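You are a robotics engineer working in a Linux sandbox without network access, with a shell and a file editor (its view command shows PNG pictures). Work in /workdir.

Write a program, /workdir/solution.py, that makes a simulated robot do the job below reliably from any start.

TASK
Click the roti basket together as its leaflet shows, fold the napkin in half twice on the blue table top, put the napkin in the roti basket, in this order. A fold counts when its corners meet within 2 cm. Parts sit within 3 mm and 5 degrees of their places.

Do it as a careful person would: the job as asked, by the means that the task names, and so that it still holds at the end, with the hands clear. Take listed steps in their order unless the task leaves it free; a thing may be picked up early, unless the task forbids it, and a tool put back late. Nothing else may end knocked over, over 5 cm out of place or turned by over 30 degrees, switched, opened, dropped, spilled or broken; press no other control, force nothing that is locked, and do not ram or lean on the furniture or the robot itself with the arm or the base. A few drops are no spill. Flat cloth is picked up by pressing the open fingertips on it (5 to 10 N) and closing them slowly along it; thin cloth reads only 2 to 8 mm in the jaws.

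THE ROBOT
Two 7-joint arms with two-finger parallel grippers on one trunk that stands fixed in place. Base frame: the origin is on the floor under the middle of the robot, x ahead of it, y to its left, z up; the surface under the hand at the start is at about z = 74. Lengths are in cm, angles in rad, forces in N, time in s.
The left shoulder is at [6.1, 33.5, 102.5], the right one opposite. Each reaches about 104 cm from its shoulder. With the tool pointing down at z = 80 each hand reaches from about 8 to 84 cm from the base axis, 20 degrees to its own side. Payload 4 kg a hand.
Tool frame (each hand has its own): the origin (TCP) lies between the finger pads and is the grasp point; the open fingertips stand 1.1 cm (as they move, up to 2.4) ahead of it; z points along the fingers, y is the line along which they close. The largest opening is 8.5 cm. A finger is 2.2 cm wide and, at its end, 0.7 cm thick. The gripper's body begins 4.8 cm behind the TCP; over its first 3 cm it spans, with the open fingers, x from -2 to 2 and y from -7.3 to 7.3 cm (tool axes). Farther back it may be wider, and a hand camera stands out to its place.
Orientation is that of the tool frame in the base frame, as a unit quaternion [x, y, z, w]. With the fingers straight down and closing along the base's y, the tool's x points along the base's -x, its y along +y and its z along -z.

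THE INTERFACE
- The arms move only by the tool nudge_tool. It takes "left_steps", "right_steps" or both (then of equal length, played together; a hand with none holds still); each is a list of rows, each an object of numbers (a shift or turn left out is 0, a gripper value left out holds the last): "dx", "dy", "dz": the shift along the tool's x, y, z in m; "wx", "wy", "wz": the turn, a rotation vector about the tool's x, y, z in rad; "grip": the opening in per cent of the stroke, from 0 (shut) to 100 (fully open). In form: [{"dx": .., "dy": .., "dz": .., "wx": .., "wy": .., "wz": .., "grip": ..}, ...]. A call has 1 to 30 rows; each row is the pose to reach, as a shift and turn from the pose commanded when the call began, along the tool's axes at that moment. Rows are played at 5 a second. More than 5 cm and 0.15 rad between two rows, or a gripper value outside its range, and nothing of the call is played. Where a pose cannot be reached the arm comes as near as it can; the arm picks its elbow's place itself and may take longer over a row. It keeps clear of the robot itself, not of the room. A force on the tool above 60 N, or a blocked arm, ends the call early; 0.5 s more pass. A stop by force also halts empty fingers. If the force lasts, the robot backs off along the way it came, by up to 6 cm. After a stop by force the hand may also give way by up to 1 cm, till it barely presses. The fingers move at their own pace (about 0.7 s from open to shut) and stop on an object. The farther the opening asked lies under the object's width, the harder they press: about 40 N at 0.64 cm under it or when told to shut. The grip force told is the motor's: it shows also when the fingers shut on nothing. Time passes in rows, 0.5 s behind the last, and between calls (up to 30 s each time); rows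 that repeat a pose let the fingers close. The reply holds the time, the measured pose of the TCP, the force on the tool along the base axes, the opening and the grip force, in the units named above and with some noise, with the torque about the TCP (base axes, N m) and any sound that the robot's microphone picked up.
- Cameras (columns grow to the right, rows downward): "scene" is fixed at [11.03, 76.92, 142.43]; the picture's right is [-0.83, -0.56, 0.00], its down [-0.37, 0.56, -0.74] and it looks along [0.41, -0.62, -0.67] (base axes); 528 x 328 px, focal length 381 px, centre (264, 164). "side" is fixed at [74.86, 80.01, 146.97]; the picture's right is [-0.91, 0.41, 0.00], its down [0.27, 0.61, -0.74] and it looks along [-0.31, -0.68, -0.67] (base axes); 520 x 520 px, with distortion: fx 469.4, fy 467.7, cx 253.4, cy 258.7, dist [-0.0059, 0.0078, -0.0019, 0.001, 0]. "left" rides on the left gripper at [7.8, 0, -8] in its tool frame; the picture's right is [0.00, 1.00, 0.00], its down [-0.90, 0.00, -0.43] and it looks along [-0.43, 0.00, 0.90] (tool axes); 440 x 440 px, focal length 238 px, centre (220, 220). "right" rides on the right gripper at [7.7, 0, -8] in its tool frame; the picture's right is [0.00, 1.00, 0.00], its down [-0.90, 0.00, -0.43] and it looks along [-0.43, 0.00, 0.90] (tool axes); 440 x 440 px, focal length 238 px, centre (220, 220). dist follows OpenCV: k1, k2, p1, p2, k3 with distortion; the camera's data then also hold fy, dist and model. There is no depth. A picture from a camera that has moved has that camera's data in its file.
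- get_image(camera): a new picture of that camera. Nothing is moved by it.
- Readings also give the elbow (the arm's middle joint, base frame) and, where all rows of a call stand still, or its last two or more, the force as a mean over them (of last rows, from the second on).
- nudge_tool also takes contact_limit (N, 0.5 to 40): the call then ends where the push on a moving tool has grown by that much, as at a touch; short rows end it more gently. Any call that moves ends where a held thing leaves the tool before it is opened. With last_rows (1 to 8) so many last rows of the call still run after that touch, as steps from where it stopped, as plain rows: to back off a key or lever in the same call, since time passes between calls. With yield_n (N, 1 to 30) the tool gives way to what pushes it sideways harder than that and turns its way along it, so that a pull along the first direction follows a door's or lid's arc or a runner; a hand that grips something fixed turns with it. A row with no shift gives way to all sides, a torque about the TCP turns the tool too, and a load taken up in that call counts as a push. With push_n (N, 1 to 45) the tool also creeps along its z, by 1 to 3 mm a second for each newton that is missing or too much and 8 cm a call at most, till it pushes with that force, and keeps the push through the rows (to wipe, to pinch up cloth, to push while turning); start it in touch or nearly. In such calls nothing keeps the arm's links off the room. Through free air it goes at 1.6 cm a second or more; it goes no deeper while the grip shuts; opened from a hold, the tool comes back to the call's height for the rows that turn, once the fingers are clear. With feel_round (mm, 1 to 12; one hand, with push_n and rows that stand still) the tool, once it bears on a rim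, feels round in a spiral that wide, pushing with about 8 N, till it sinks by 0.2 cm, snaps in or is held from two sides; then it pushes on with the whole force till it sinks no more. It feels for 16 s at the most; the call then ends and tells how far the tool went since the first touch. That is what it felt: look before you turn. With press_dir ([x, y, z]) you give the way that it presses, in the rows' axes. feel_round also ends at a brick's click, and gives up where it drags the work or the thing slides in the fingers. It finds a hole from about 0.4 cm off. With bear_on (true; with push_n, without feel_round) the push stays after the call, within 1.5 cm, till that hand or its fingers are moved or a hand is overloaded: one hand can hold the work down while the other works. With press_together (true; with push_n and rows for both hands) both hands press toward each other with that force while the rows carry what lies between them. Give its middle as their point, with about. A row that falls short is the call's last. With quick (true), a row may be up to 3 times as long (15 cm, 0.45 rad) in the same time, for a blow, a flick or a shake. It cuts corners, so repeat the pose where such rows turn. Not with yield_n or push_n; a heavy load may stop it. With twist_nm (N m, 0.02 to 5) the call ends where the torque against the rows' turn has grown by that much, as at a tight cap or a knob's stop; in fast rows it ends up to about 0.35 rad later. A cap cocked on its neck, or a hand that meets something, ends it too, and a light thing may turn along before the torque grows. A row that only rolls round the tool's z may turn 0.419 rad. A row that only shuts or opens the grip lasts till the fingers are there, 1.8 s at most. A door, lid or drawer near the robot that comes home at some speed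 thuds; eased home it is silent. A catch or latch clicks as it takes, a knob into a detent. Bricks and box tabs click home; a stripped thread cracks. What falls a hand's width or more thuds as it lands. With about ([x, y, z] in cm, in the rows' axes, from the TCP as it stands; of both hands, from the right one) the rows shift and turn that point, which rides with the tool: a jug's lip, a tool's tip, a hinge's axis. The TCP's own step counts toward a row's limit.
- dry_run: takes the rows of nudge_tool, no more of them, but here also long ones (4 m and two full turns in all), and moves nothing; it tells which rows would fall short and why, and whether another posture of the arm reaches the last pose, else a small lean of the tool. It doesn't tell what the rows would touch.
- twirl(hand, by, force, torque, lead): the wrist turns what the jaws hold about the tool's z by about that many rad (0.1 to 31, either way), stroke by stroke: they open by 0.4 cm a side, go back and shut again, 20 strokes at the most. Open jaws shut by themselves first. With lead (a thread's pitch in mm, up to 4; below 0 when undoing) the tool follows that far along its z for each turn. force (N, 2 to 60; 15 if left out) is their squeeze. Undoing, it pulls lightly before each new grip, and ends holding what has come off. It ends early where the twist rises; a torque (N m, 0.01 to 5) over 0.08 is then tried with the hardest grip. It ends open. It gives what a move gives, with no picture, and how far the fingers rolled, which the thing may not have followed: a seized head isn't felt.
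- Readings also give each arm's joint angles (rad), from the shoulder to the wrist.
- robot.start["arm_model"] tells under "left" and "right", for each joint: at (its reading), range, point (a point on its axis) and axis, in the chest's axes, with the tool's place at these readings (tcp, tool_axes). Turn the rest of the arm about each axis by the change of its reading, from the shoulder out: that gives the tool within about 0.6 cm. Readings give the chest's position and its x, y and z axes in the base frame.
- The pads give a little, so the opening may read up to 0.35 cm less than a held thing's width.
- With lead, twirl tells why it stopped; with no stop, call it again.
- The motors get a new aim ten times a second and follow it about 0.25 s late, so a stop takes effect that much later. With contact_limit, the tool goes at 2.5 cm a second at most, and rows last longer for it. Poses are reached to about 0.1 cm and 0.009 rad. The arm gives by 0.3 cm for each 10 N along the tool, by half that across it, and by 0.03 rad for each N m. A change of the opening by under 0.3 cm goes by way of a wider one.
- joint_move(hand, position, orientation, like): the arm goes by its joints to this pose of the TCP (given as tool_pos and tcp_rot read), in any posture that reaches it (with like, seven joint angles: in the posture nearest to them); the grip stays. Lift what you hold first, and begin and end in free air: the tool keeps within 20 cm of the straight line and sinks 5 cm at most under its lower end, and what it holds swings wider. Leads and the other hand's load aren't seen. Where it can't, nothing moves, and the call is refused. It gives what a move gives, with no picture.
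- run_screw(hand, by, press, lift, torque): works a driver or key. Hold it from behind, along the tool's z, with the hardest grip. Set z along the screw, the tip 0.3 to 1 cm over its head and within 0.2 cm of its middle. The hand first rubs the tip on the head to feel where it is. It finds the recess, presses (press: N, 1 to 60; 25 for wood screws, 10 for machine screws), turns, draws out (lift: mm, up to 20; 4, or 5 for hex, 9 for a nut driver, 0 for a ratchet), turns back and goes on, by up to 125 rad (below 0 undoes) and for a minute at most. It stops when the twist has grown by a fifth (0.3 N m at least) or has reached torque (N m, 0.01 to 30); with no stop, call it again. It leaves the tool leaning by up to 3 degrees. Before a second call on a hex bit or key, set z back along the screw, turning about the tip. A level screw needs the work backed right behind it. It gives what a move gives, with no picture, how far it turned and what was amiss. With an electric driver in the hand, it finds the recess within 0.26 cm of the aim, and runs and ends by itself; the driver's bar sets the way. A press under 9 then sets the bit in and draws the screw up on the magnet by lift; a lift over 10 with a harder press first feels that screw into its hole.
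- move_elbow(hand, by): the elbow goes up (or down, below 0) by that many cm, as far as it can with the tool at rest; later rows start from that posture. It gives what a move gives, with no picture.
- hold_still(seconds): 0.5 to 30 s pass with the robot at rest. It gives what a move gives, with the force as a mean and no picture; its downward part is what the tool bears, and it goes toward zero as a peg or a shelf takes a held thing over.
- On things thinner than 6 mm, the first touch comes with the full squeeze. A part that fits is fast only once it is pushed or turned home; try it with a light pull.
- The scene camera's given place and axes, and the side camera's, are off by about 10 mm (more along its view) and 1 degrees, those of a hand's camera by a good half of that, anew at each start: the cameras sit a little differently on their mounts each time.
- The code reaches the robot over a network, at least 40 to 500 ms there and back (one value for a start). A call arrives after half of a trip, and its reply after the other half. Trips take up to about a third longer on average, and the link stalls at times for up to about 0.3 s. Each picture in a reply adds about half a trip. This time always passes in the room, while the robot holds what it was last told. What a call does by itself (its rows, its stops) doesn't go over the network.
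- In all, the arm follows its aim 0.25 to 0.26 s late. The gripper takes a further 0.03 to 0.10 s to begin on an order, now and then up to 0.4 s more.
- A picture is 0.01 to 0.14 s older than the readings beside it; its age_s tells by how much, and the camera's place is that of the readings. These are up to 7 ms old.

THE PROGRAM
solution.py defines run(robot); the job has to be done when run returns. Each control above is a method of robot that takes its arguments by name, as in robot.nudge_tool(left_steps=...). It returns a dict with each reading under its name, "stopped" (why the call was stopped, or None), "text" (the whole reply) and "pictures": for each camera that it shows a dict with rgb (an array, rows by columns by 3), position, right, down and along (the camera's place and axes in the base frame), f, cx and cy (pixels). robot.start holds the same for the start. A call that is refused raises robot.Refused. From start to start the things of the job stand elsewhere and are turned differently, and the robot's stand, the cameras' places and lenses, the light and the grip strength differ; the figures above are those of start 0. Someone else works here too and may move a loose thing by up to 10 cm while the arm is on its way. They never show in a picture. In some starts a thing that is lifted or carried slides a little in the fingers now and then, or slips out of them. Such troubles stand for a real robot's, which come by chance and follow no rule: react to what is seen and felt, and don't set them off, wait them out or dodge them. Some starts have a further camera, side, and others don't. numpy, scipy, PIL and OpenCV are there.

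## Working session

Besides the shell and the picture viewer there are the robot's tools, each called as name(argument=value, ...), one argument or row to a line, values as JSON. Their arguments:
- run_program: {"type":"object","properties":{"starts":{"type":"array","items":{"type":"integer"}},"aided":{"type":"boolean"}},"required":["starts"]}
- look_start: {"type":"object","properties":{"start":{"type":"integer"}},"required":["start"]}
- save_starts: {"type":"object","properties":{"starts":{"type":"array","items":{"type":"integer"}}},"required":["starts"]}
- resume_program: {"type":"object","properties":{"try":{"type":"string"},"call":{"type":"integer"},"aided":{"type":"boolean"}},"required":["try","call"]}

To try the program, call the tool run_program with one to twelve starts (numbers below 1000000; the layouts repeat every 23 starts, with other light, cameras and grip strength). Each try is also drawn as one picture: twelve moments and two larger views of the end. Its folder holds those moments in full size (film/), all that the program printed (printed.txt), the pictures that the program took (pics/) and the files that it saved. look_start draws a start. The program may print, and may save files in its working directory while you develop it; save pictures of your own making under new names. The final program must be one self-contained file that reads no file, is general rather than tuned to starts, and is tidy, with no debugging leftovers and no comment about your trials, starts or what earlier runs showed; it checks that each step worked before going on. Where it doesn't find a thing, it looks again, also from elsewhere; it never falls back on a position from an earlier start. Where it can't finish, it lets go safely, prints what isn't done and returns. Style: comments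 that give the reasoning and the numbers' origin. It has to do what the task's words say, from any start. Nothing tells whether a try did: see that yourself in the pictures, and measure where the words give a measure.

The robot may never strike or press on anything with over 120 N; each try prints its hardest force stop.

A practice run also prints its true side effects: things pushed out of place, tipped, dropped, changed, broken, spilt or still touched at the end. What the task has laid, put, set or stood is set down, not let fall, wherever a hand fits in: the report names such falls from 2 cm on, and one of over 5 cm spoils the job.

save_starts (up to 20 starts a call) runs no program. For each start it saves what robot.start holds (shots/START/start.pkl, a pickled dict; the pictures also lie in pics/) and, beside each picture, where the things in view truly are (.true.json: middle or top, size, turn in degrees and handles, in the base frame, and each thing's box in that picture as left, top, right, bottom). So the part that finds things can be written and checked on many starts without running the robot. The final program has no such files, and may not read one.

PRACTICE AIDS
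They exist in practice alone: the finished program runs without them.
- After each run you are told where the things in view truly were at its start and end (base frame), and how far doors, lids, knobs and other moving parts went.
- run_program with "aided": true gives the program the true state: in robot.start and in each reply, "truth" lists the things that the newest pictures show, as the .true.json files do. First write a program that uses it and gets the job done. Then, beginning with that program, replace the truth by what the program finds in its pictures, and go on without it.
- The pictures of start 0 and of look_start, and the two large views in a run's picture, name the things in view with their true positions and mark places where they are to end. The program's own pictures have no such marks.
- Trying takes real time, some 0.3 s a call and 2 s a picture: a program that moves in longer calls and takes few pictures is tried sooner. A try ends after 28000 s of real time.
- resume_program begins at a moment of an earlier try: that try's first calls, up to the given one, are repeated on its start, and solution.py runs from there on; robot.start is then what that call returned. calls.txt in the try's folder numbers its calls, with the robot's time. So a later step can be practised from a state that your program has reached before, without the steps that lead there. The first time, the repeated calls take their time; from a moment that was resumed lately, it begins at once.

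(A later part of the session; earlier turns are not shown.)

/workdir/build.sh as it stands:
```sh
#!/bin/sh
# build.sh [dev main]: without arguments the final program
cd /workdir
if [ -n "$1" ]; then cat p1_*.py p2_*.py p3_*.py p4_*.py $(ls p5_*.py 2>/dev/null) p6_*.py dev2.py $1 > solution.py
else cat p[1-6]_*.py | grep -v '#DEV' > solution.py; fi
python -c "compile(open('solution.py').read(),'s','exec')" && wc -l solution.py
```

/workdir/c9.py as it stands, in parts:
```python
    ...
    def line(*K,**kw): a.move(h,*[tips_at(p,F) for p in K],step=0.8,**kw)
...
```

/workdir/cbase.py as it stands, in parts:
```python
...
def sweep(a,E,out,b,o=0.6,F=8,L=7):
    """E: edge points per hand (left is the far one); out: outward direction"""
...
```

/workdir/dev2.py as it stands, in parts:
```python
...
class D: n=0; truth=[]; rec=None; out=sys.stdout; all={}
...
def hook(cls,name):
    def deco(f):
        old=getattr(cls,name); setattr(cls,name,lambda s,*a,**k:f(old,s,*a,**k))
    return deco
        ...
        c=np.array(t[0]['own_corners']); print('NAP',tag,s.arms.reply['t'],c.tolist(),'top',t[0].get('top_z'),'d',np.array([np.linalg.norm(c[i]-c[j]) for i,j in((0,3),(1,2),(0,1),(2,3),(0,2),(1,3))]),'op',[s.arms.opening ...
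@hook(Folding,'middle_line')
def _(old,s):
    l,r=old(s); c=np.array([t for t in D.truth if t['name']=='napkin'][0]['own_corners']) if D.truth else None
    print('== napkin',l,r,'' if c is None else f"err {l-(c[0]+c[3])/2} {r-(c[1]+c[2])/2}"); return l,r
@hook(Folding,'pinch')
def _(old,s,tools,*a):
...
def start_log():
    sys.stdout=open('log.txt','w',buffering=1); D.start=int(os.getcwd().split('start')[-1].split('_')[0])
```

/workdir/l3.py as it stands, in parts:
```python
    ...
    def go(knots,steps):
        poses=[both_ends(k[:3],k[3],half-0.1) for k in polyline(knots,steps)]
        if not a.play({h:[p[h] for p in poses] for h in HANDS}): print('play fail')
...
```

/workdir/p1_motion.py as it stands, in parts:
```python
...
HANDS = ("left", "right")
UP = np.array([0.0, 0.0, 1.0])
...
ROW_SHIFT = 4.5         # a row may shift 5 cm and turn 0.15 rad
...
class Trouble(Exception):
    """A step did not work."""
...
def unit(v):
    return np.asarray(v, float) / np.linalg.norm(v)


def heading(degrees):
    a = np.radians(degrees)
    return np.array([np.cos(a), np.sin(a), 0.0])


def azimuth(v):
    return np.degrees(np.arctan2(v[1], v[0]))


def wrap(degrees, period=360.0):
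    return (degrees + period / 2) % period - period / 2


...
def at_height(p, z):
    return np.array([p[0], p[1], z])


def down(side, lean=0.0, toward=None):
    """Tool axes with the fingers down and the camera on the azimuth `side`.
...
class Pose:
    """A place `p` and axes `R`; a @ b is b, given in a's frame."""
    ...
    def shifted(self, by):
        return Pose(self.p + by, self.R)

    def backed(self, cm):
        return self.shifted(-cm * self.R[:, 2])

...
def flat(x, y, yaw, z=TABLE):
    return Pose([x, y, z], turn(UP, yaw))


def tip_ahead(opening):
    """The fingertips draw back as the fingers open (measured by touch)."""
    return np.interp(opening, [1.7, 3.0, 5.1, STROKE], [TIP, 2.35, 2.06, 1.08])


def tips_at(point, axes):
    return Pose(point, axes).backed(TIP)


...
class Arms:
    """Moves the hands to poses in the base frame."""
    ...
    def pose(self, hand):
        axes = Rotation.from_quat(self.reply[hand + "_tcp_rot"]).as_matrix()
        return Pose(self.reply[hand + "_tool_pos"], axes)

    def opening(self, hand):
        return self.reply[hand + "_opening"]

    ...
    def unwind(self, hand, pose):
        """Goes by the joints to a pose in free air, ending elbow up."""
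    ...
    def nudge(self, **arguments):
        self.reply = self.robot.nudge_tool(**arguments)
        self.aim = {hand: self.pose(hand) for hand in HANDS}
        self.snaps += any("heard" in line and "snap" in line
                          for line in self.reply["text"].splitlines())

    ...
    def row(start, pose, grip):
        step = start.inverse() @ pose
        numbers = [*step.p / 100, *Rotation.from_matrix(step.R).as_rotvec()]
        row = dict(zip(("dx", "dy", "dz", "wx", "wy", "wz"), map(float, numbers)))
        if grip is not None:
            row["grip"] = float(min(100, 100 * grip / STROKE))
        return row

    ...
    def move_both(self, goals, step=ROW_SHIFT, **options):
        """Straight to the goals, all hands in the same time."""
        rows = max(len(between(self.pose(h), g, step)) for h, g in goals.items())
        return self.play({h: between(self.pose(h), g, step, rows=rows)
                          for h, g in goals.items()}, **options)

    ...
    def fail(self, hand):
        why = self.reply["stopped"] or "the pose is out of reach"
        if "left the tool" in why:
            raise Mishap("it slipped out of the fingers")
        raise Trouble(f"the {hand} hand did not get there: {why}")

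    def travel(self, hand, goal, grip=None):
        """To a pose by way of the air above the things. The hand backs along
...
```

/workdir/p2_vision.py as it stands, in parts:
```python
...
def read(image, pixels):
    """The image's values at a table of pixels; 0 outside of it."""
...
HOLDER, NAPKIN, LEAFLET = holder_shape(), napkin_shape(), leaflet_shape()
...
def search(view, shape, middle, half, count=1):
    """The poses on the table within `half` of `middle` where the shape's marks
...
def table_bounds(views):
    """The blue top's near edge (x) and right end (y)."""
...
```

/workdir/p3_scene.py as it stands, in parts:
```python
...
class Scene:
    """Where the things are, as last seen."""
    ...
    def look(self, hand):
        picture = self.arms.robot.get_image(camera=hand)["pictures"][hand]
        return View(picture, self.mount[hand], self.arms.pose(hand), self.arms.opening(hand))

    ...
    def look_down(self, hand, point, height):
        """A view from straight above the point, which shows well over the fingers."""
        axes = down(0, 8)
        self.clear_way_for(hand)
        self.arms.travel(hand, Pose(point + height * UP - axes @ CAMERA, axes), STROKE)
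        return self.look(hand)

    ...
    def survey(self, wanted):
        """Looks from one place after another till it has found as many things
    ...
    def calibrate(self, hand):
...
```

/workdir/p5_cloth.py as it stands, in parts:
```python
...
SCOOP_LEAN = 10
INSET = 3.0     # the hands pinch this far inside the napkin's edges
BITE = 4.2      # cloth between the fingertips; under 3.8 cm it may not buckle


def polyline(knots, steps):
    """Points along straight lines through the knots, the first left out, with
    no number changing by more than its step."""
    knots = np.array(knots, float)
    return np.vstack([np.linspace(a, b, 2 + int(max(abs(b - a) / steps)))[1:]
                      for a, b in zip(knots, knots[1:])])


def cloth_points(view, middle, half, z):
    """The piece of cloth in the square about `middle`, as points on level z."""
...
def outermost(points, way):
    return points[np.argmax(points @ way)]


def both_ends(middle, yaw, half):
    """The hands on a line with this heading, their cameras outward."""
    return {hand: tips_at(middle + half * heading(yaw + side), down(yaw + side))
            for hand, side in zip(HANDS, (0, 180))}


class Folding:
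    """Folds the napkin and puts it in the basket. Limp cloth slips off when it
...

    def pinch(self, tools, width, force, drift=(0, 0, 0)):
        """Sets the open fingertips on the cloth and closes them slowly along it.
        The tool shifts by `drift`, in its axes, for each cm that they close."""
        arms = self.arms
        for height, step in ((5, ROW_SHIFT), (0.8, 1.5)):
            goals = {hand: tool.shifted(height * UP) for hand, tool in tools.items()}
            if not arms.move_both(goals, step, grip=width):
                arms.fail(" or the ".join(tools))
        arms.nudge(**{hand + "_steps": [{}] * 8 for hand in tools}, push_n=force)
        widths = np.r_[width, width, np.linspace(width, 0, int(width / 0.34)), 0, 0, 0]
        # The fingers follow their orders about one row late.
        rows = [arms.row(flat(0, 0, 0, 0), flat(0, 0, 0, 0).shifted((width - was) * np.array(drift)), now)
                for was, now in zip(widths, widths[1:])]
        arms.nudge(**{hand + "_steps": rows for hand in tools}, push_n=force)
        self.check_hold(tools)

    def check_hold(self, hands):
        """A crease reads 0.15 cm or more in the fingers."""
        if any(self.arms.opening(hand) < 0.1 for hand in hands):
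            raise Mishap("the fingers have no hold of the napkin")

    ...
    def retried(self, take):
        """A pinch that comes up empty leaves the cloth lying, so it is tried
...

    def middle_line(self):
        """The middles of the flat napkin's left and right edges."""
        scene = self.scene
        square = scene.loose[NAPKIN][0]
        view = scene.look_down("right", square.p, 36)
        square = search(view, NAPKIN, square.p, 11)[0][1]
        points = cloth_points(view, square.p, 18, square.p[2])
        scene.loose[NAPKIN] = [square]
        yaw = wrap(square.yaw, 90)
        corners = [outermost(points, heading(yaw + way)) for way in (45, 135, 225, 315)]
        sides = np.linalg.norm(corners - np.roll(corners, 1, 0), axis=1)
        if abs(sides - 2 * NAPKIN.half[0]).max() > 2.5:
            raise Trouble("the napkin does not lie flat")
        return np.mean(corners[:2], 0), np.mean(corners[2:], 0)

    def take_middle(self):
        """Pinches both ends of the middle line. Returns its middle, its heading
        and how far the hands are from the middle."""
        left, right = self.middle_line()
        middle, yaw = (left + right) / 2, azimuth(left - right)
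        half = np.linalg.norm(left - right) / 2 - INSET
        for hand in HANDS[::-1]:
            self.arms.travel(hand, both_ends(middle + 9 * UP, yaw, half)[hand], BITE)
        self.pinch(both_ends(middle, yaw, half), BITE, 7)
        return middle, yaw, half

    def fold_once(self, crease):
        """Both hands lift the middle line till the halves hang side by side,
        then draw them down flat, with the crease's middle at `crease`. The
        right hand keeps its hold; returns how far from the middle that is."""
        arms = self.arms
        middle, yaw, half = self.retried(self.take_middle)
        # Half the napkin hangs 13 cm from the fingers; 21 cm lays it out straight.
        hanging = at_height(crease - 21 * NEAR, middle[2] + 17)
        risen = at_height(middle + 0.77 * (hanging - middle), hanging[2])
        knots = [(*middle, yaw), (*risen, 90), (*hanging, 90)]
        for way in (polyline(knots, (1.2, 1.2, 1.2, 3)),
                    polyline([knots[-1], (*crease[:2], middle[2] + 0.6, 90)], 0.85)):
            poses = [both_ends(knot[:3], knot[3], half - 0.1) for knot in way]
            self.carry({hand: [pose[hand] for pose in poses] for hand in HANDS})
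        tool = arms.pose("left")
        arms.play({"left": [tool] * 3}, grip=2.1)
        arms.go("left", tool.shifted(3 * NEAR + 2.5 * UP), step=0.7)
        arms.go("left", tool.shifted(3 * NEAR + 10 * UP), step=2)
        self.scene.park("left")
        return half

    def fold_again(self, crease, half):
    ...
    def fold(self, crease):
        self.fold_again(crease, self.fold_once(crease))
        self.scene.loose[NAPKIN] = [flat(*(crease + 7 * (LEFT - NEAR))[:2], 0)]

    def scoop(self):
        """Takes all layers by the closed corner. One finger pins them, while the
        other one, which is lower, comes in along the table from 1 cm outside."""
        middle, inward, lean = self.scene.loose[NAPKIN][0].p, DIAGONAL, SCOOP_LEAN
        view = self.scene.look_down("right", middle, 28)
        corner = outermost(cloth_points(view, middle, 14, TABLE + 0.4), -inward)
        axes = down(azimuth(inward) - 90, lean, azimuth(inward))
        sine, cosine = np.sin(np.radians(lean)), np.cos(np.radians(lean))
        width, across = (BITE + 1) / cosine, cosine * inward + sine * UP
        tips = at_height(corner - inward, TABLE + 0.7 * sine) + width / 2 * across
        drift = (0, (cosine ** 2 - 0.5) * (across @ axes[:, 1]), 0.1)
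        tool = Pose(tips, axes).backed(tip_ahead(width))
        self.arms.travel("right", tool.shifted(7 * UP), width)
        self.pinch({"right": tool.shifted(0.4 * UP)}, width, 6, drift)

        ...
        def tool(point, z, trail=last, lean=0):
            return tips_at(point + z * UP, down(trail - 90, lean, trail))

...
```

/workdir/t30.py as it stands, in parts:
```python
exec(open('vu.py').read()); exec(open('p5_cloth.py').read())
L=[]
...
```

```bash
cd /workdir && cp p5_cloth.py p5_old.txt && python - <<'E'
s=open('p5_cloth.py').read()
s=s.replace('''INSET = 3.0     # the hands pinch this far inside the napkin's edges
BITE = 4.2      # cloth between the fingertips; under 3.8 cm it may not buckle
''','''INSET = 3.7     # how far inside the edges the hands pinch; nearer, the edge curls
BITE = 4.1      # cloth between the fingertips; under 3.8 cm it may not buckle
''')
s=s.replace('''def both_ends(middle, yaw, half):
    """The hands on a line with this heading, their cameras outward."""
    return {hand: tips_at(middle + half * heading(yaw + side), down(yaw + side))
            for hand, side in zip(HANDS, (0, 180))}
''','''def chord(points, through, way):
    """Where the line through a point along `way` enters and leaves the cloth."""
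    offsets = points - through
    strip = offsets[abs(offsets @ np.cross(way, UP)) < 1] @ way
    return through + np.outer(np.percentile(strip, (0.3, 99.7)), way)


def both_ends(middle, yaw, reaches):
    """The hands on a line with this heading, their cameras outward."""
    return {hand: tips_at(middle + reach * heading(yaw + side), down(yaw + side))
            for hand, side, reach in zip(HANDS, (0, 180), reaches)}
''')
a=s.index('    def pinch(self'); b=s.index('    def check_hold')
s=s[:a]+'''    def sweep(self, hands, widths, force, drift=(0, 0, 0)):
        """Takes the fingers slowly through these openings while they press on
        the cloth. The tool shifts by `drift`, in its axes, for each cm that they
        close, and backs off as far as they grow longer."""
        arms, here = self.arms, flat(0, 0, 0, 0)
        start = widths[0]
        widths = np.r_[start, polyline(np.transpose([widths]), 0.37)[:, 0], widths[-1]]
        # The fingers follow their orders about one row late.
        rows = [arms.row(here, here.shifted((start - was) * np.array(drift))
                         .backed(tip_ahead(was) - tip_ahead(start)), now)
                for was, now in zip(widths, widths[1:])]
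        arms.nudge(**{hand + "_steps": rows for hand in hands}, push_n=force)

    def pinch(self, tools, widths, force, drift=(0, 0, 0)):
        """Sets the open fingertips on the cloth and closes them along it."""
        arms = self.arms
        for height, step in ((5, ROW_SHIFT), (0.8, 1.5)):
            goals = {hand: tool.shifted(height * UP) for hand, tool in tools.items()}
            if not arms.move_both(goals, step, grip=widths[0]):
                arms.fail(" or the ".join(tools))
        arms.nudge(**{hand + "_steps": [{}] * 8 for hand in tools}, push_n=force)
        for stroke in zip(widths, widths[1:]):
            self.sweep(tools, stroke, force, drift)
        arms.nudge(**{hand + "_steps": [{}] * 2 for hand in tools})
        self.check_hold(tools)

'''+s[b:]
a=s.index('    def middle_line'); b=s.index('    def fold_once')
s=s[:a]+'''    def middle_line(self):
        """The flat napkin's middle, and the places for the left and the right
        hand. Its edges are not straight, so these are measured from the edges
        next to them."""
        scene = self.scene
        square = scene.loose[NAPKIN][0]
        view = scene.look_down("right", square.p, 36)
        square = search(view, NAPKIN, square.p, 11)[0][1]
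        points = cloth_points(view, square.p, 18, square.p[2])
        scene.loose[NAPKIN] = [square]
        yaw = wrap(square.yaw, 90)
        corners = [outermost(points, heading(yaw + way)) for way in (45, 135, 225, 315)]
        sides = np.linalg.norm(corners - np.roll(corners, 1, 0), axis=1)
        if abs(sides - 2 * NAPKIN.half[0]).max() > 2.5:
            raise Trouble("the napkin does not lie flat")
        middle, across = np.mean(corners, 0), heading(yaw + 90)
        ends = chord(points, middle, -across) - np.outer((INSET, -INSET), across)
        return middle, *(chord(points, end, heading(yaw)).mean(0) for end in ends)

    def take_middle(self):
        """Pinches both ends of the middle line. Returns its middle, its heading
        and how far the hands are from the middle."""
        middle, left, right = self.middle_line()
        across = unit(left - right)
        reaches = np.array([(left - middle) @ across, (middle - right) @ across])
        middle, yaw = right + reaches[1] * across, azimuth(across)
        for hand in HANDS[::-1]:
            self.arms.travel(hand, both_ends(middle + 9 * UP, yaw, reaches)[hand], BITE)
        # Flat cloth may buckle with a jerk that draws in a second wave, so a
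        # first short stroke only raises the ridge.
        self.pinch(both_ends(middle, yaw, reaches), (BITE, 3, BITE, 0), 7)
        return middle, yaw, reaches

'''+s[b:]
s=s.replace("middle, yaw, half = self.retried(self.take_middle)","middle, yaw, reaches = self.retried(self.take_middle)")
s=s.replace("both_ends(knot[:3], knot[3], half - 0.1)","both_ends(knot[:3], knot[3], reaches - 0.1)")
s=s.replace("        return half\n","        return reaches[1]\n")
s=s.replace('self.pinch({"right": tool.shifted(0.4 * UP)}, width, 6, drift)','self.pinch({"right": tool.shifted(0.4 * UP)}, (width, 0), 6, drift)')
s=s.replace("(cosine ** 2 - 0.5) * (across @ axes[:, 1]), 0.1)","(cosine ** 2 - 0.5) * (across @ axes[:, 1]), 0.17)")
open('p5_cloth.py','w').write(s)
s=open('dev2.py').read()
a=s.index("@hook(Folding,'middle_line')"); b=s.index("@hook(Folding,'pinch')")
s=s[:a]+'''@hook(Folding,'middle_line')
def _(old,s):
    m,l,r=old(s); c=np.array([t for t in D.truth if t['name']=='napkin'][0]['own_corners']) if D.truth else None
    print('== napkin',m,l,r,'' if c is None else f"err {m-c.mean(0)} {l-(c[0]+c[3])/2} {r-(c[1]+c[2])/2}"); return m,l,r
'''+s[b:]
open('dev2.py','w').write(s)
E
cat > lab.py <<'E'
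LAY=[0,2,4,5,7,8,11,12,14,15,16,19]
def truth_nap(s):
    r=s.arms.robot.get_image(camera='scene'); t=[t for t in r['truth'] if t['name']=='napkin']
    if not t: r=s.arms.robot.get_image(camera='right'); t=[t for t in r['truth'] if t['name']=='napkin']
    D.pic=r; return t[0]
def state(s,tag,pic=False):
    t=truth_nap(s); c=np.array(t['own_corners']); K=np.array(t['corners']); r=unit((c.mean(0)-K.mean(0))*[1,1,0]); tg=np.cross(UP,r); e=(c[1:]-c[0])
    if pic: D.n+=1; cv2.imwrite(f"{D.n:03d}_{tag}.png",list(D.pic['pictures'].values())[0]['rgb'][...,::-1])
    d=max(np.linalg.norm(a-b) for a in c for b in c)
    print(f"ST {tag:6s} max {d:.1f} t",(e@tg).round(1),'r',(e@r).round(1),'z',(c[:,2]-74).round(1),'top',t.get('top_z'),'op',s.arms.opening('right'),'dir',round(azimuth(r)),'mid',K.mean(0)[:2].round(1)); return c,K
def lab_fold(robot):
    start_log(); scene=Scene(Arms(robot)); F=Folding(scene); a=scene.arms
    for hand,y in zip(HANDS,(28,-28)): a.unwind(hand,Pose([40,y,112],down(0,25)))
    scene.near_edge,scene.right_end=table_bounds([scene.look(h) for h in HANDS]); scene.survey({NAPKIN:1}); scene.calibrate('right')
    m=scene.loose[NAPKIN][0].p; crease=np.array([max(m[0]-14,scene.near_edge+6),max(m[1],-4),74.])
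    F.fold(crease); return scene,F,a,crease
E
cat > l4.py <<'E'
def run(robot):
    scene,F,a,crease=lab_fold(robot); k=LAY.index(D.start%23); way=(90,0,45,135)[k%4]; W=(5.5,7,8.5)[k//4]; h='right'; print('VAR',way,W)
    for j in range(3):
        c,K=state(F,'flat'); m=at_height(K.mean(0),74.4); tool=Pose(m,down(way-90)).backed(tip_ahead(W))
        a.travel(h,tool.shifted(8*UP),W)
        try: F.pinch({h:tool},(W,0),7)
        except Mishap as e: print(e)
        state(F,'pinch',j==0); P=a.pose(h); a.go(h,P.shifted(12*UP),step=1); state(F,'hang',True)
        a.go(h,P.shifted(0.3*UP),step=1); a.nudge(right_steps=[{}]*4,push_n=4); F.sweep([h],(0.5,W),4); a.go(h,a.pose(h).shifted(5*UP),step=1.5)
        if j==0: scene.look_down(h,m,24)
    state(F,'end'); scene.look_down(h,m,24)
E
cat lab.py l4.py > _m.py; sh build.sh _m.py
```

```text
1785 solution.py
```

run_program(
  starts=[0,2,4,5,7,8,11,12,14,15,16,19],
  aided=true,
)

```text
start 0: the program ran to its end; ended at 228 s after 100 calls; force stops 0; side effects: none; picture: runs/042_start0/film.png
truly, at the start (base frame, cm): roti basket middle [57.6, -37.9, 76.2], turned -93.0 degrees; steam grid middle [49.2, 22.5, 74.8], turned 91.0 degrees; steam grid middle [48.7, 42.1, 74.8], turned 159.0 degrees; basket handle middle [68.0, 33.8, 77.2], turned -90.0 degrees; rim trim middle [43.7, -29.8, 74.6], turned -89.0 degrees; basket handle middle [68.0, 26.8, 77.2], turned -90.0 degrees; rim trim middle [74.8, -32.1, 74.6], turned -77.0 degrees; napkin middle [57.6, -2.8, 74.0], its own corners [[41.2, 12.2, 74.1], [42.6, -18.0, 74.1], [73.0, -17.3, 74.2], [71.6, 13.0, 74.1]], 100% lying open; blue table top top [70.0, -6.7, 74.0], turned -90.0 degrees; roti basket top [57.6, -37.9, 75.2],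 turned -93.0 degrees; roti basket leaflet middle [86.2, 4.4, 87.3], turned -90.0 degrees
truly, at the end (base frame, cm): roti basket middle [57.6, -37.9, 76.2], turned -93.0 degrees; steam grid middle [49.2, 22.5, 74.8], turned 91.0 degrees; steam grid middle [48.7, 42.1, 74.8], turned 159.0 degrees; basket handle middle [68.0, 33.8, 77.2], turned -90.0 degrees; rim trim middle [43.7, -29.8, 74.6], turned -89.0 degrees; basket handle middle [68.0, 26.8, 77.2], turned -90.0 degrees; rim trim middle [74.8, -32.1, 74.6], turned -77.0 degrees; napkin middle [48.2, 6.1, 74.9], its own corners [[53.1, 15.6, 74.1], [53.8, 10.3, 74.2], [51.3, 9.7, 74.1], [50.8, 7.7, 74.4]], 23% lying open; blue table top top [70.0, -6.7, 74.0], turned -90.0 degrees; roti basket top [57.6, -37.9, 75.2], turned -93.0 degrees; roti basket leaflet middle [86.2, 4.4, 87.3], turned -90.0 degrees

start 2: the program ran to its end; ended at 211 s after 101 calls; force stops 0; side effects: none; picture: runs/042_start2/film.png
truly, at the start (base frame, cm): roti basket middle [55.9, -33.5, 76.2], turned 85.0 degrees; steam grid middle [48.7, 18.9, 74.8], turned -91.0 degrees; steam grid middle [49.5, 39.0, 74.8], turned 68.0 degrees; basket handle middle [68.0, 33.8, 77.2], turned -90.0 degrees; rim trim middle [40.6, -25.5, 74.6], turned -97.0 degrees; basket handle middle [68.0, 26.8, 77.2], turned -90.0 degrees; rim trim middle [85.8, -35.1, 74.6], turned -177.0 degrees; napkin middle [56.3, 2.1, 74.1], its own corners [[39.9, 16.9, 74.9], [41.4, -13.2, 74.1], [71.7, -12.3, 74.2], [70.2, 17.9, 74.1]], 100% lying open; blue table top top [70.0, -6.7, 74.0], turned -90.0 degrees; roti basket top [55.9, -33.5, 75.2], turned 85.0 degrees
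truly, at the end (base frame, cm): roti basket middle [55.9, -33.5, 76.2], turned 85.0 degrees; steam grid middle [48.7, 19.4, 74.8], turned -91.0 degrees; steam grid middle [49.5, 39.0, 74.8], turned 68.0 degrees; basket handle middle [68.0, 33.8, 77.2], turned -90.0 degrees; rim trim middle [40.6, -25.5, 74.6], turned -97.0 degrees; basket handle middle [68.0, 26.8, 77.2], turned -90.0 degrees; rim trim middle [85.8, -35.1, 74.6], turned -177.0 degrees; napkin middle [48.3, 6.5, 75.1], its own corners [[56.3, 5.3, 74.1], [53.9, 16.9, 74.9], [52.7, 15.1, 74.1], [54.8, 6.3, 74.1]], 27% lying open; blue table top top [70.0, -6.7, 74.0], turned -90.0 degrees; roti basket top [55.9, -33.5, 75.2], turned 85.0 degrees; roti basket leaflet middle [85.8, -2.8, 87.3], turned -86.0 degrees

start 4: the program ran to its end; ended at 200 s after 100 calls; force stops 0; side effects: none; picture: runs/042_start4/film.png
truly, at the start (base frame, cm): roti basket middle [50.1, -39.2, 76.2], turned -90.0 degrees; steam grid middle [46.2, 17.3, 74.8], turned -70.0 degrees; steam grid middle [45.3, 33.1, 74.8], turned 93.0 degrees; basket handle middle [63.0, 28.7, 77.2], turned -90.0 degrees; rim trim middle [36.3, -37.0, 74.6], turned 87.0 degrees; basket handle middle [63.0, 21.8, 77.2], turned -90.0 degrees; rim trim middle [66.6, -32.6, 74.6], turned -75.0 degrees; napkin middle [52.6, -7.8, 74.0], its own corners [[36.3, 7.2, 74.1], [37.6, -23.1, 74.1], [68.0, -22.3, 74.2], [66.6, 7.9, 74.1]], 100% lying open; blue table top top [65.0, -11.7, 74.0], turned -90.0 degrees; roti basket top [50.1, -39.2, 75.2], turned -90.0 degrees; roti basket leaflet middle [86.1, -7.0, 87.3], turned -94.0 degrees
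truly, at the end (base frame, cm): roti basket middle [50.1, -39.2, 76.2], turned -90.0 degrees; steam grid middle [46.7, 17.7, 74.8], turned -69.0 degrees; steam grid middle [45.3, 33.1, 74.8], turned 93.0 degrees; basket handle middle [63.0, 28.7, 77.2], turned -90.0 degrees; rim trim middle [36.3, -37.0, 74.6], turned 87.0 degrees; basket handle middle [63.0, 21.8, 77.2], turned -90.0 degrees; rim trim middle [66.6, -32.6, 74.6], turned -75.0 degrees; napkin middle [43.4, 3.3, 75.1], its own corners [[55.1, 7.3, 74.1], [46.5, 10.7, 74.4], [40.9, 8.1, 76.1], [43.2, 4.9, 74.9]], 26% lying open; blue table top top [65.0, -11.7, 74.0], turned -90.0 degrees; roti basket top [50.1, -39.2, 75.2], turned -90.0 degrees

start 5: the program ran to its end; ended at 214 s after 100 calls; force stops 0; side effects: none; picture: runs/042_start5/film.png
truly, at the start (base frame, cm): roti basket middle [50.5, -26.1, 76.2], turned -97.0 degrees; steam grid middle [44.1, 32.6, 74.8], turned -93.0 degrees; steam grid middle [46.0, 51.4, 74.8], turned 115.0 degrees; basket handle middle [63.0, 43.8, 77.2], turned -90.0 degrees; rim trim middle [33.7, -25.5, 74.6], turned -94.0 degrees; basket handle middle [63.0, 36.8, 77.2], turned -90.0 degrees; rim trim middle [73.1, -18.4, 74.6], turned 63.0 degrees; napkin middle [52.6, 7.2, 74.0], its own corners [[36.2, 22.2, 74.1], [37.6, -8.0, 74.1], [68.0, -7.3, 74.2], [66.6, 23.0, 74.1]], 100% lying open; blue table top top [65.0, 3.3, 74.0], turned -90.0 degrees; roti basket top [50.5, -26.1, 75.2], turned -97.0 degrees; roti basket leaflet middle [83.1, 13.9, 87.3], turned -92.0 degrees
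truly, at the end (base frame, cm): roti basket middle [50.5, -26.1, 76.2], turned -97.0 degrees; steam grid middle [44.1, 32.6, 74.8], turned -93.0 degrees; steam grid middle [46.0, 51.4, 74.8], turned 115.0 degrees; basket handle middle [63.0, 43.8, 77.2], turned -90.0 degrees; rim trim middle [33.7, -25.5, 74.6], turned -94.0 degrees; basket handle middle [63.0, 36.8, 77.2], turned -90.0 degrees; rim trim middle [73.1, -18.4, 74.6], turned 63.0 degrees; napkin middle [40.7, 15.9, 75.0], its own corners [[47.2, 20.5, 74.1], [49.8, 23.0, 74.1], [46.8, 18.7, 74.2], [46.1, 19.9, 74.2]], 25% lying open; blue table top top [65.0, 3.3, 74.0], turned -90.0 degrees; roti basket top [50.5, -26.1, 75.2], turned -97.0 degrees

start 7: the program ran to its end; ended at 203 s after 100 calls; force stops 0; side effects: none; picture: runs/042_start7/film.png
truly, at the start (base frame, cm): roti basket middle [56.0, -37.8, 76.2], turned -85.0 degrees; steam grid middle [48.1, 22.2, 74.8], turned -60.0 degrees; steam grid middle [48.1, 43.8, 74.8], turned 41.0 degrees; basket handle middle [68.0, 33.8, 77.2], turned -90.0 degrees; rim trim middle [39.8, -30.0, 74.6], turned -91.0 degrees; basket handle middle [68.0, 26.8, 77.2], turned -90.0 degrees; rim trim middle [87.3, -27.1, 74.6], turned -20.0 degrees; napkin middle [54.3, -5.6, 74.0], its own corners [[39.2, 10.7, 74.1], [38.1, -19.5, 74.1], [68.4, -21.2, 74.2], [69.5, 9.0, 74.1]], 100% lying open; blue table top top [70.0, -6.7, 74.0], turned -90.0 degrees; roti basket top [56.0, -37.8, 75.2], turned -85.0 degrees
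truly, at the end (base frame, cm): roti basket middle [56.0, -37.8, 76.2], turned -85.0 degrees; steam grid middle [48.1, 22.2, 74.8], turned -60.0 degrees; steam grid middle [48.1, 43.8, 74.8], turned 41.0 degrees; basket handle middle [68.0, 33.8, 77.2], turned -90.0 degrees; rim trim middle [39.8, -30.0, 74.6], turned -91.0 degrees; basket handle middle [68.0, 26.8, 77.2], turned -90.0 degrees; rim trim middle [87.3, -27.1, 74.6], turned -20.0 degrees; napkin middle [45.8, 3.8, 75.3], its own corners [[53.8, 6.1, 74.3], [52.2, 10.1, 74.2], [52.5, 5.9, 75.0], [50.5, 6.1, 74.0]], 19% lying open; blue table top top [70.0, -6.7, 74.0], turned -90.0 degrees; roti basket top [56.0, -37.8, 75.2], turned -85.0 degrees

start 8: the program ran to its end; ended at 220 s after 101 calls; force stops 0; side effects: none; picture: runs/042_start8/film.png
truly, at the start (base frame, cm): roti basket middle [55.3, -37.9, 76.2], turned -90.0 degrees; steam grid middle [51.8, 19.1, 74.8], turned -90.0 degrees; steam grid middle [46.5, 36.4, 74.8], turned -9.0 degrees; basket handle middle [68.0, 33.7, 77.2], turned -90.0 degrees; rim trim middle [39.8, -34.9, 74.6], turned 95.0 degrees; basket handle middle [68.0, 26.8, 77.2], turned -90.0 degrees; rim trim middle [81.1, -35.7, 74.6], turned 75.0 degrees; napkin middle [56.2, -6.4, 74.0], its own corners [[39.5, 8.2, 74.1], [41.7, -22.0, 74.1], [72.0, -20.4, 74.2], [69.8, 9.8, 74.1]], 100% lying open; blue table top top [70.0, -6.7, 74.0], turned -90.0 degrees; roti basket top [55.3, -37.9, 75.2], turned -90.0 degrees; roti basket leaflet middle [87.4, -4.2, 87.3], turned -87.0 degrees
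truly, at the end (base frame, cm): roti basket middle [55.3, -37.9, 76.2], turned -90.0 degrees; steam grid middle [51.8, 19.1, 74.8], turned -90.0 degrees; steam grid middle [46.5, 36.4, 74.8], turned -9.0 degrees; basket handle middle [68.0, 33.7, 77.2], turned -90.0 degrees; rim trim middle [39.8, -34.9, 74.6], turned 95.0 degrees; basket handle middle [68.0, 26.8, 77.2], turned -90.0 degrees; rim trim middle [81.1, -35.7, 74.6], turned 75.0 degrees; napkin middle [47.1, 4.2, 75.1], its own corners [[51.5, 11.7, 74.2], [50.4, 9.8, 74.9], [50.9, 13.9, 74.1], [50.6, 11.2, 74.1]], 23% lying open; blue table top top [70.0, -6.7, 74.0], turned -90.0 degrees; roti basket top [55.3, -37.9, 75.2], turned -90.0 degrees

start 11: the program ran to its end; ended at 240 s after 101 calls; force stops 0; side effects: none; picture: runs/042_start11/film.png
truly, at the start (base frame, cm): roti basket middle [56.5, -42.2, 76.2], turned -90.0 degrees; steam grid middle [50.4, 16.7, 74.8], turned -67.0 degrees; steam grid middle [47.5, 33.9, 74.8], turned 103.0 degrees; basket handle middle [68.0, 23.8, 77.2], turned -90.0 degrees; rim trim middle [40.4, -42.8, 74.6], turned 113.0 degrees; basket handle middle [68.0, 16.8, 77.2], turned -90.0 degrees; rim trim middle [77.5, -39.5, 74.6], turned -149.0 degrees; napkin middle [57.1, -10.3, 74.0], its own corners [[40.1, 3.9, 74.1], [42.9, -26.2, 74.1], [73.1, -24.0, 74.2], [70.4, 6.2, 74.1]], 100% lying open; blue table top top [70.0, -16.7, 74.0], turned -90.0 degrees; roti basket top [56.5, -42.2, 75.2], turned -90.0 degrees; roti basket leaflet middle [89.7, -9.7, 87.3], turned -95.0 degrees
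truly, at the end (base frame, cm): roti basket middle [56.5, -42.2, 76.2], turned -90.0 degrees; steam grid middle [50.5, 16.8, 74.8], turned -67.0 degrees; steam grid middle [47.5, 33.9, 74.8], turned 103.0 degrees; basket handle middle [68.0, 23.8, 77.2], turned -90.0 degrees; rim trim middle [40.4, -42.8, 74.6], turned 113.0 degrees; basket handle middle [68.0, 16.8, 77.2], turned -90.0 degrees; rim trim middle [77.5, -39.5, 74.6], turned -149.0 degrees; napkin middle [48.1, 3.4, 75.1], its own corners [[59.0, 9.4, 74.1], [51.0, 7.7, 74.3], [47.2, 5.7, 75.2], [47.2, 7.5, 74.2]], 26% lying open; blue table top top [70.0, -16.7, 74.0], turned -90.0 degrees; roti basket top [56.5, -42.2, 75.2], turned -90.0 degrees

start 12: the program ran to its end; ended at 191 s after 100 calls; force stops 0; side effects: none; picture: runs/042_start12/film.png
truly, at the start (base frame, cm): roti basket middle [46.4, -38.0, 76.2], turned -88.0 degrees; steam grid middle [44.6, 21.8, 74.8], turned -89.0 degrees; steam grid middle [47.0, 40.4, 74.8], turned 30.0 degrees; basket handle middle [63.0, 28.8, 77.2], turned -90.0 degrees; rim trim middle [32.2, -18.4, 74.6], turned -92.0 degrees; basket handle middle [63.0, 21.8, 77.2], turned -90.0 degrees; rim trim middle [73.0, -46.6, 74.6], turned 46.0 degrees; napkin middle [52.6, -7.8, 74.0], its own corners [[36.3, 7.2, 74.1], [37.6, -23.0, 74.1], [68.0, -22.3, 74.2], [66.6, 8.0, 74.1]], 100% lying open; blue table top top [65.0, -11.7, 74.0], turned -90.0 degrees; roti basket top [46.4, -38.0, 75.2], turned -88.0 degrees; roti basket leaflet middle [83.7, -14.1, 87.3], turned -101.0 degrees
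truly, at the end (base frame, cm): roti basket middle [46.4, -38.0, 76.2], turned -88.0 degrees; steam grid middle [44.6, 21.8, 74.8], turned -89.0 degrees; steam grid middle [47.0, 40.4, 74.8], turned 30.0 degrees; basket handle middle [63.0, 28.8, 77.2], turned -90.0 degrees; rim trim middle [32.2, -18.4, 74.6], turned -92.0 degrees; basket handle middle [63.0, 21.8, 77.2], turned -90.0 degrees; rim trim middle [73.0, -46.6, 74.6], turned 46.0 degrees; napkin middle [43.1, 6.1, 74.6], its own corners [[49.4, 14.0, 74.1], [47.3, 13.3, 74.5], [50.7, 12.9, 74.3], [48.3, 14.0, 74.2]], 26% lying open; blue table top top [65.0, -11.7, 74.0], turned -90.0 degrees; roti basket top [46.4, -38.0, 75.2], turned -88.0 degrees

start 14: the program ran to its end; ended at 197 s after 102 calls; force stops 0; side effects: none; picture: runs/042_start14/film.png
truly, at the start (base frame, cm): roti basket middle [54.9, -37.8, 76.2], turned -91.0 degrees; steam grid middle [49.6, 18.0, 74.8], turned -91.0 degrees; steam grid middle [44.6, 41.9, 74.8], turned 164.0 degrees; basket handle middle [68.0, 33.8, 77.2], turned -90.0 degrees; rim trim middle [40.0, -38.3, 74.6], turned 99.0 degrees; basket handle middle [68.0, 26.8, 77.2], turned -90.0 degrees; rim trim middle [76.6, -38.0, 74.6], turned 167.0 degrees; napkin middle [57.6, -2.8, 74.0], its own corners [[41.2, 12.2, 74.1], [42.6, -18.0, 74.1], [73.0, -17.3, 74.2], [71.6, 13.0, 74.1]], 100% lying open; blue table top top [70.0, -6.7, 74.0], turned -90.0 degrees; roti basket top [54.9, -37.8, 75.2], turned -91.0 degrees
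truly, at the end (base frame, cm): roti basket middle [54.9, -37.8, 76.2], turned -91.0 degrees; steam grid middle [49.6, 18.0, 74.8], turned -91.0 degrees; steam grid middle [44.6, 41.9, 74.8], turned 164.0 degrees; basket handle middle [68.0, 33.8, 77.2], turned -90.0 degrees; rim trim middle [40.0, -38.3, 74.6], turned 99.0 degrees; basket handle middle [68.0, 26.8, 77.2], turned -90.0 degrees; rim trim middle [76.6, -38.0, 74.6], turned 167.0 degrees; napkin middle [49.1, 2.4, 75.3], its own corners [[51.3, 9.1, 74.1], [54.0, 8.7, 75.9], [55.5, 9.3, 74.1], [53.4, 8.6, 74.1]], 20% lying open; blue table top top [70.0, -6.7, 74.0], turned -90.0 degrees; roti basket top [54.9, -37.8, 75.2], turned -91.0 degrees

start 15: the program ran to its end; ended at 226 s after 101 calls; force stops 0; side effects: none; picture: runs/042_start15/film.png
truly, at the start (base frame, cm): roti basket middle [49.7, -37.9, 76.2], turned 80.0 degrees; steam grid middle [42.2, 23.5, 74.8], turned -92.0 degrees; steam grid middle [53.6, 42.8, 74.8], turned 76.0 degrees; basket handle middle [63.0, 33.8, 77.2], turned -90.0 degrees; rim trim middle [34.3, -39.1, 74.6], turned -83.0 degrees; basket handle middle [63.0, 26.8, 77.2], turned -90.0 degrees; rim trim middle [68.8, -33.6, 74.6], turned 103.0 degrees; napkin middle [52.8, -1.0, 74.0], its own corners [[36.4, 14.0, 74.1], [37.8, -16.2, 74.1], [68.2, -15.4, 74.2], [66.8, 14.8, 74.1]], 100% lying open; blue table top top [65.0, -6.7, 74.0], turned -90.0 degrees; roti basket top [49.7, -37.9, 75.2], turned 80.0 degrees
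truly, at the end (base frame, cm): roti basket middle [49.7, -37.9, 76.2], turned 80.0 degrees; steam grid middle [42.2, 23.5, 74.8], turned -92.0 degrees; steam grid middle [53.6, 42.8, 74.8], turned 76.0 degrees; basket handle middle [63.0, 33.8, 77.2], turned -90.0 degrees; rim trim middle [34.3, -39.1, 74.6], turned -83.0 degrees; basket handle middle [63.0, 26.8, 77.2], turned -90.0 degrees; rim trim middle [68.8, -33.6, 74.6], turned 103.0 degrees; napkin middle [44.7, 8.2, 75.0], its own corners [[49.1, 15.6, 74.1], [51.2, 15.0, 74.1], [48.2, 15.7, 74.1], [47.9, 14.6, 74.2]], 22% lying open; blue table top top [65.0, -6.7, 74.0], turned -90.0 degrees; roti basket top [49.7, -37.9, 75.2], turned 80.0 degrees

start 16: the program ran to its end; ended at 213 s after 100 calls; force stops 0; side effects: none; picture: runs/042_start16/film.png
truly, at the start (base frame, cm): roti basket middle [56.0, -35.2, 76.2], turned -90.0 degrees; steam grid middle [49.5, 22.1, 74.8], turned -84.0 degrees; steam grid middle [51.3, 41.0, 74.8], turned -135.0 degrees; basket handle middle [68.0, 33.8, 77.2], turned -90.0 degrees; rim trim middle [42.8, -43.3, 74.6], turned 87.0 degrees; basket handle middle [68.0, 26.8, 77.2], turned -90.0 degrees; rim trim middle [85.1, -36.2, 74.6], turned -23.0 degrees; napkin middle [54.3, -2.8, 74.0], its own corners [[40.0, 14.2, 74.1], [37.5, -15.9, 74.1], [67.6, -19.1, 74.2], [70.2, 11.0, 74.1]], 100% lying open; blue table top top [70.0, -6.7, 74.0], turned -90.0 degrees; roti basket top [56.0, -35.2, 75.2], turned -90.0 degrees
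truly, at the end (base frame, cm): roti basket middle [56.0, -35.2, 76.2], turned -90.0 degrees; steam grid middle [49.5, 22.1, 74.8], turned -84.0 degrees; steam grid middle [51.3, 41.0, 74.8], turned -135.0 degrees; basket handle middle [68.0, 33.8, 77.2], turned -90.0 degrees; rim trim middle [42.8, -43.3, 74.6], turned 87.0 degrees; basket handle middle [68.0, 26.8, 77.2], turned -90.0 degrees; rim trim middle [85.1, -36.2, 74.6], turned -23.0 degrees; napkin middle [45.6, 5.2, 75.3], its own corners [[44.1, 11.4, 74.9], [52.1, 10.9, 74.3], [47.7, 10.9, 74.1], [46.2, 7.8, 74.7]], 20% lying open; blue table top top [70.0, -6.7, 74.0], turned -90.0 degrees; roti basket top [56.0, -35.2, 75.2], turned -90.0 degrees

start 19: the program ran to its end; ended at 212 s after 100 calls; force stops 0; side effects: none; picture: runs/042_start19/film.png
truly, at the start (base frame, cm): roti basket middle [57.4, -40.6, 76.2], turned -91.0 degrees; steam grid middle [47.0, 16.4, 74.8], turned -97.0 degrees; steam grid middle [53.0, 35.0, 74.8], turned 16.0 degrees; basket handle middle [68.0, 28.7, 77.2], turned -90.0 degrees; rim trim middle [42.7, -36.6, 74.6], turned -90.0 degrees; basket handle middle [68.0, 21.8, 77.2], turned -90.0 degrees; rim trim middle [58.7, -25.5, 74.6], turned -7.0 degrees; napkin middle [57.6, -7.8, 74.0], its own corners [[41.3, 7.2, 74.1], [42.6, -23.1, 74.1], [73.0, -22.3, 74.2], [71.6, 7.9, 74.1]], 100% lying open; blue table top top [70.0, -11.7, 74.0], turned -90.0 degrees; roti basket top [57.4, -40.6, 75.2], turned -91.0 degrees; roti basket leaflet middle [85.8, -3.3, 87.3], turned -96.0 degrees
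truly, at the end (base frame, cm): roti basket middle [57.4, -40.6, 76.2], turned -91.0 degrees; steam grid middle [47.0, 16.4, 74.8], turned -97.0 degrees; steam grid middle [53.0, 35.0, 74.8], turned 16.0 degrees; basket handle middle [68.0, 28.7, 77.2], turned -90.0 degrees; rim trim middle [42.7, -36.6, 74.6], turned -90.0 degrees; basket handle middle [68.0, 21.8, 77.2], turned -90.0 degrees; rim trim middle [58.7, -25.5, 74.6], turned -7.0 degrees; napkin middle [49.6, 2.8, 75.1], its own corners [[56.7, 8.9, 74.1], [56.1, 9.9, 74.4], [55.5, 10.6, 74.1], [52.0, 9.5, 74.1]], 21% lying open; blue table top top [70.0, -11.7, 74.0], turned -90.0 degrees; roti basket top [57.4, -40.6, 75.2], turned -91.0 degrees; roti basket leaflet middle [85.8, -3.3, 87.3], turned -96.0 degrees
```

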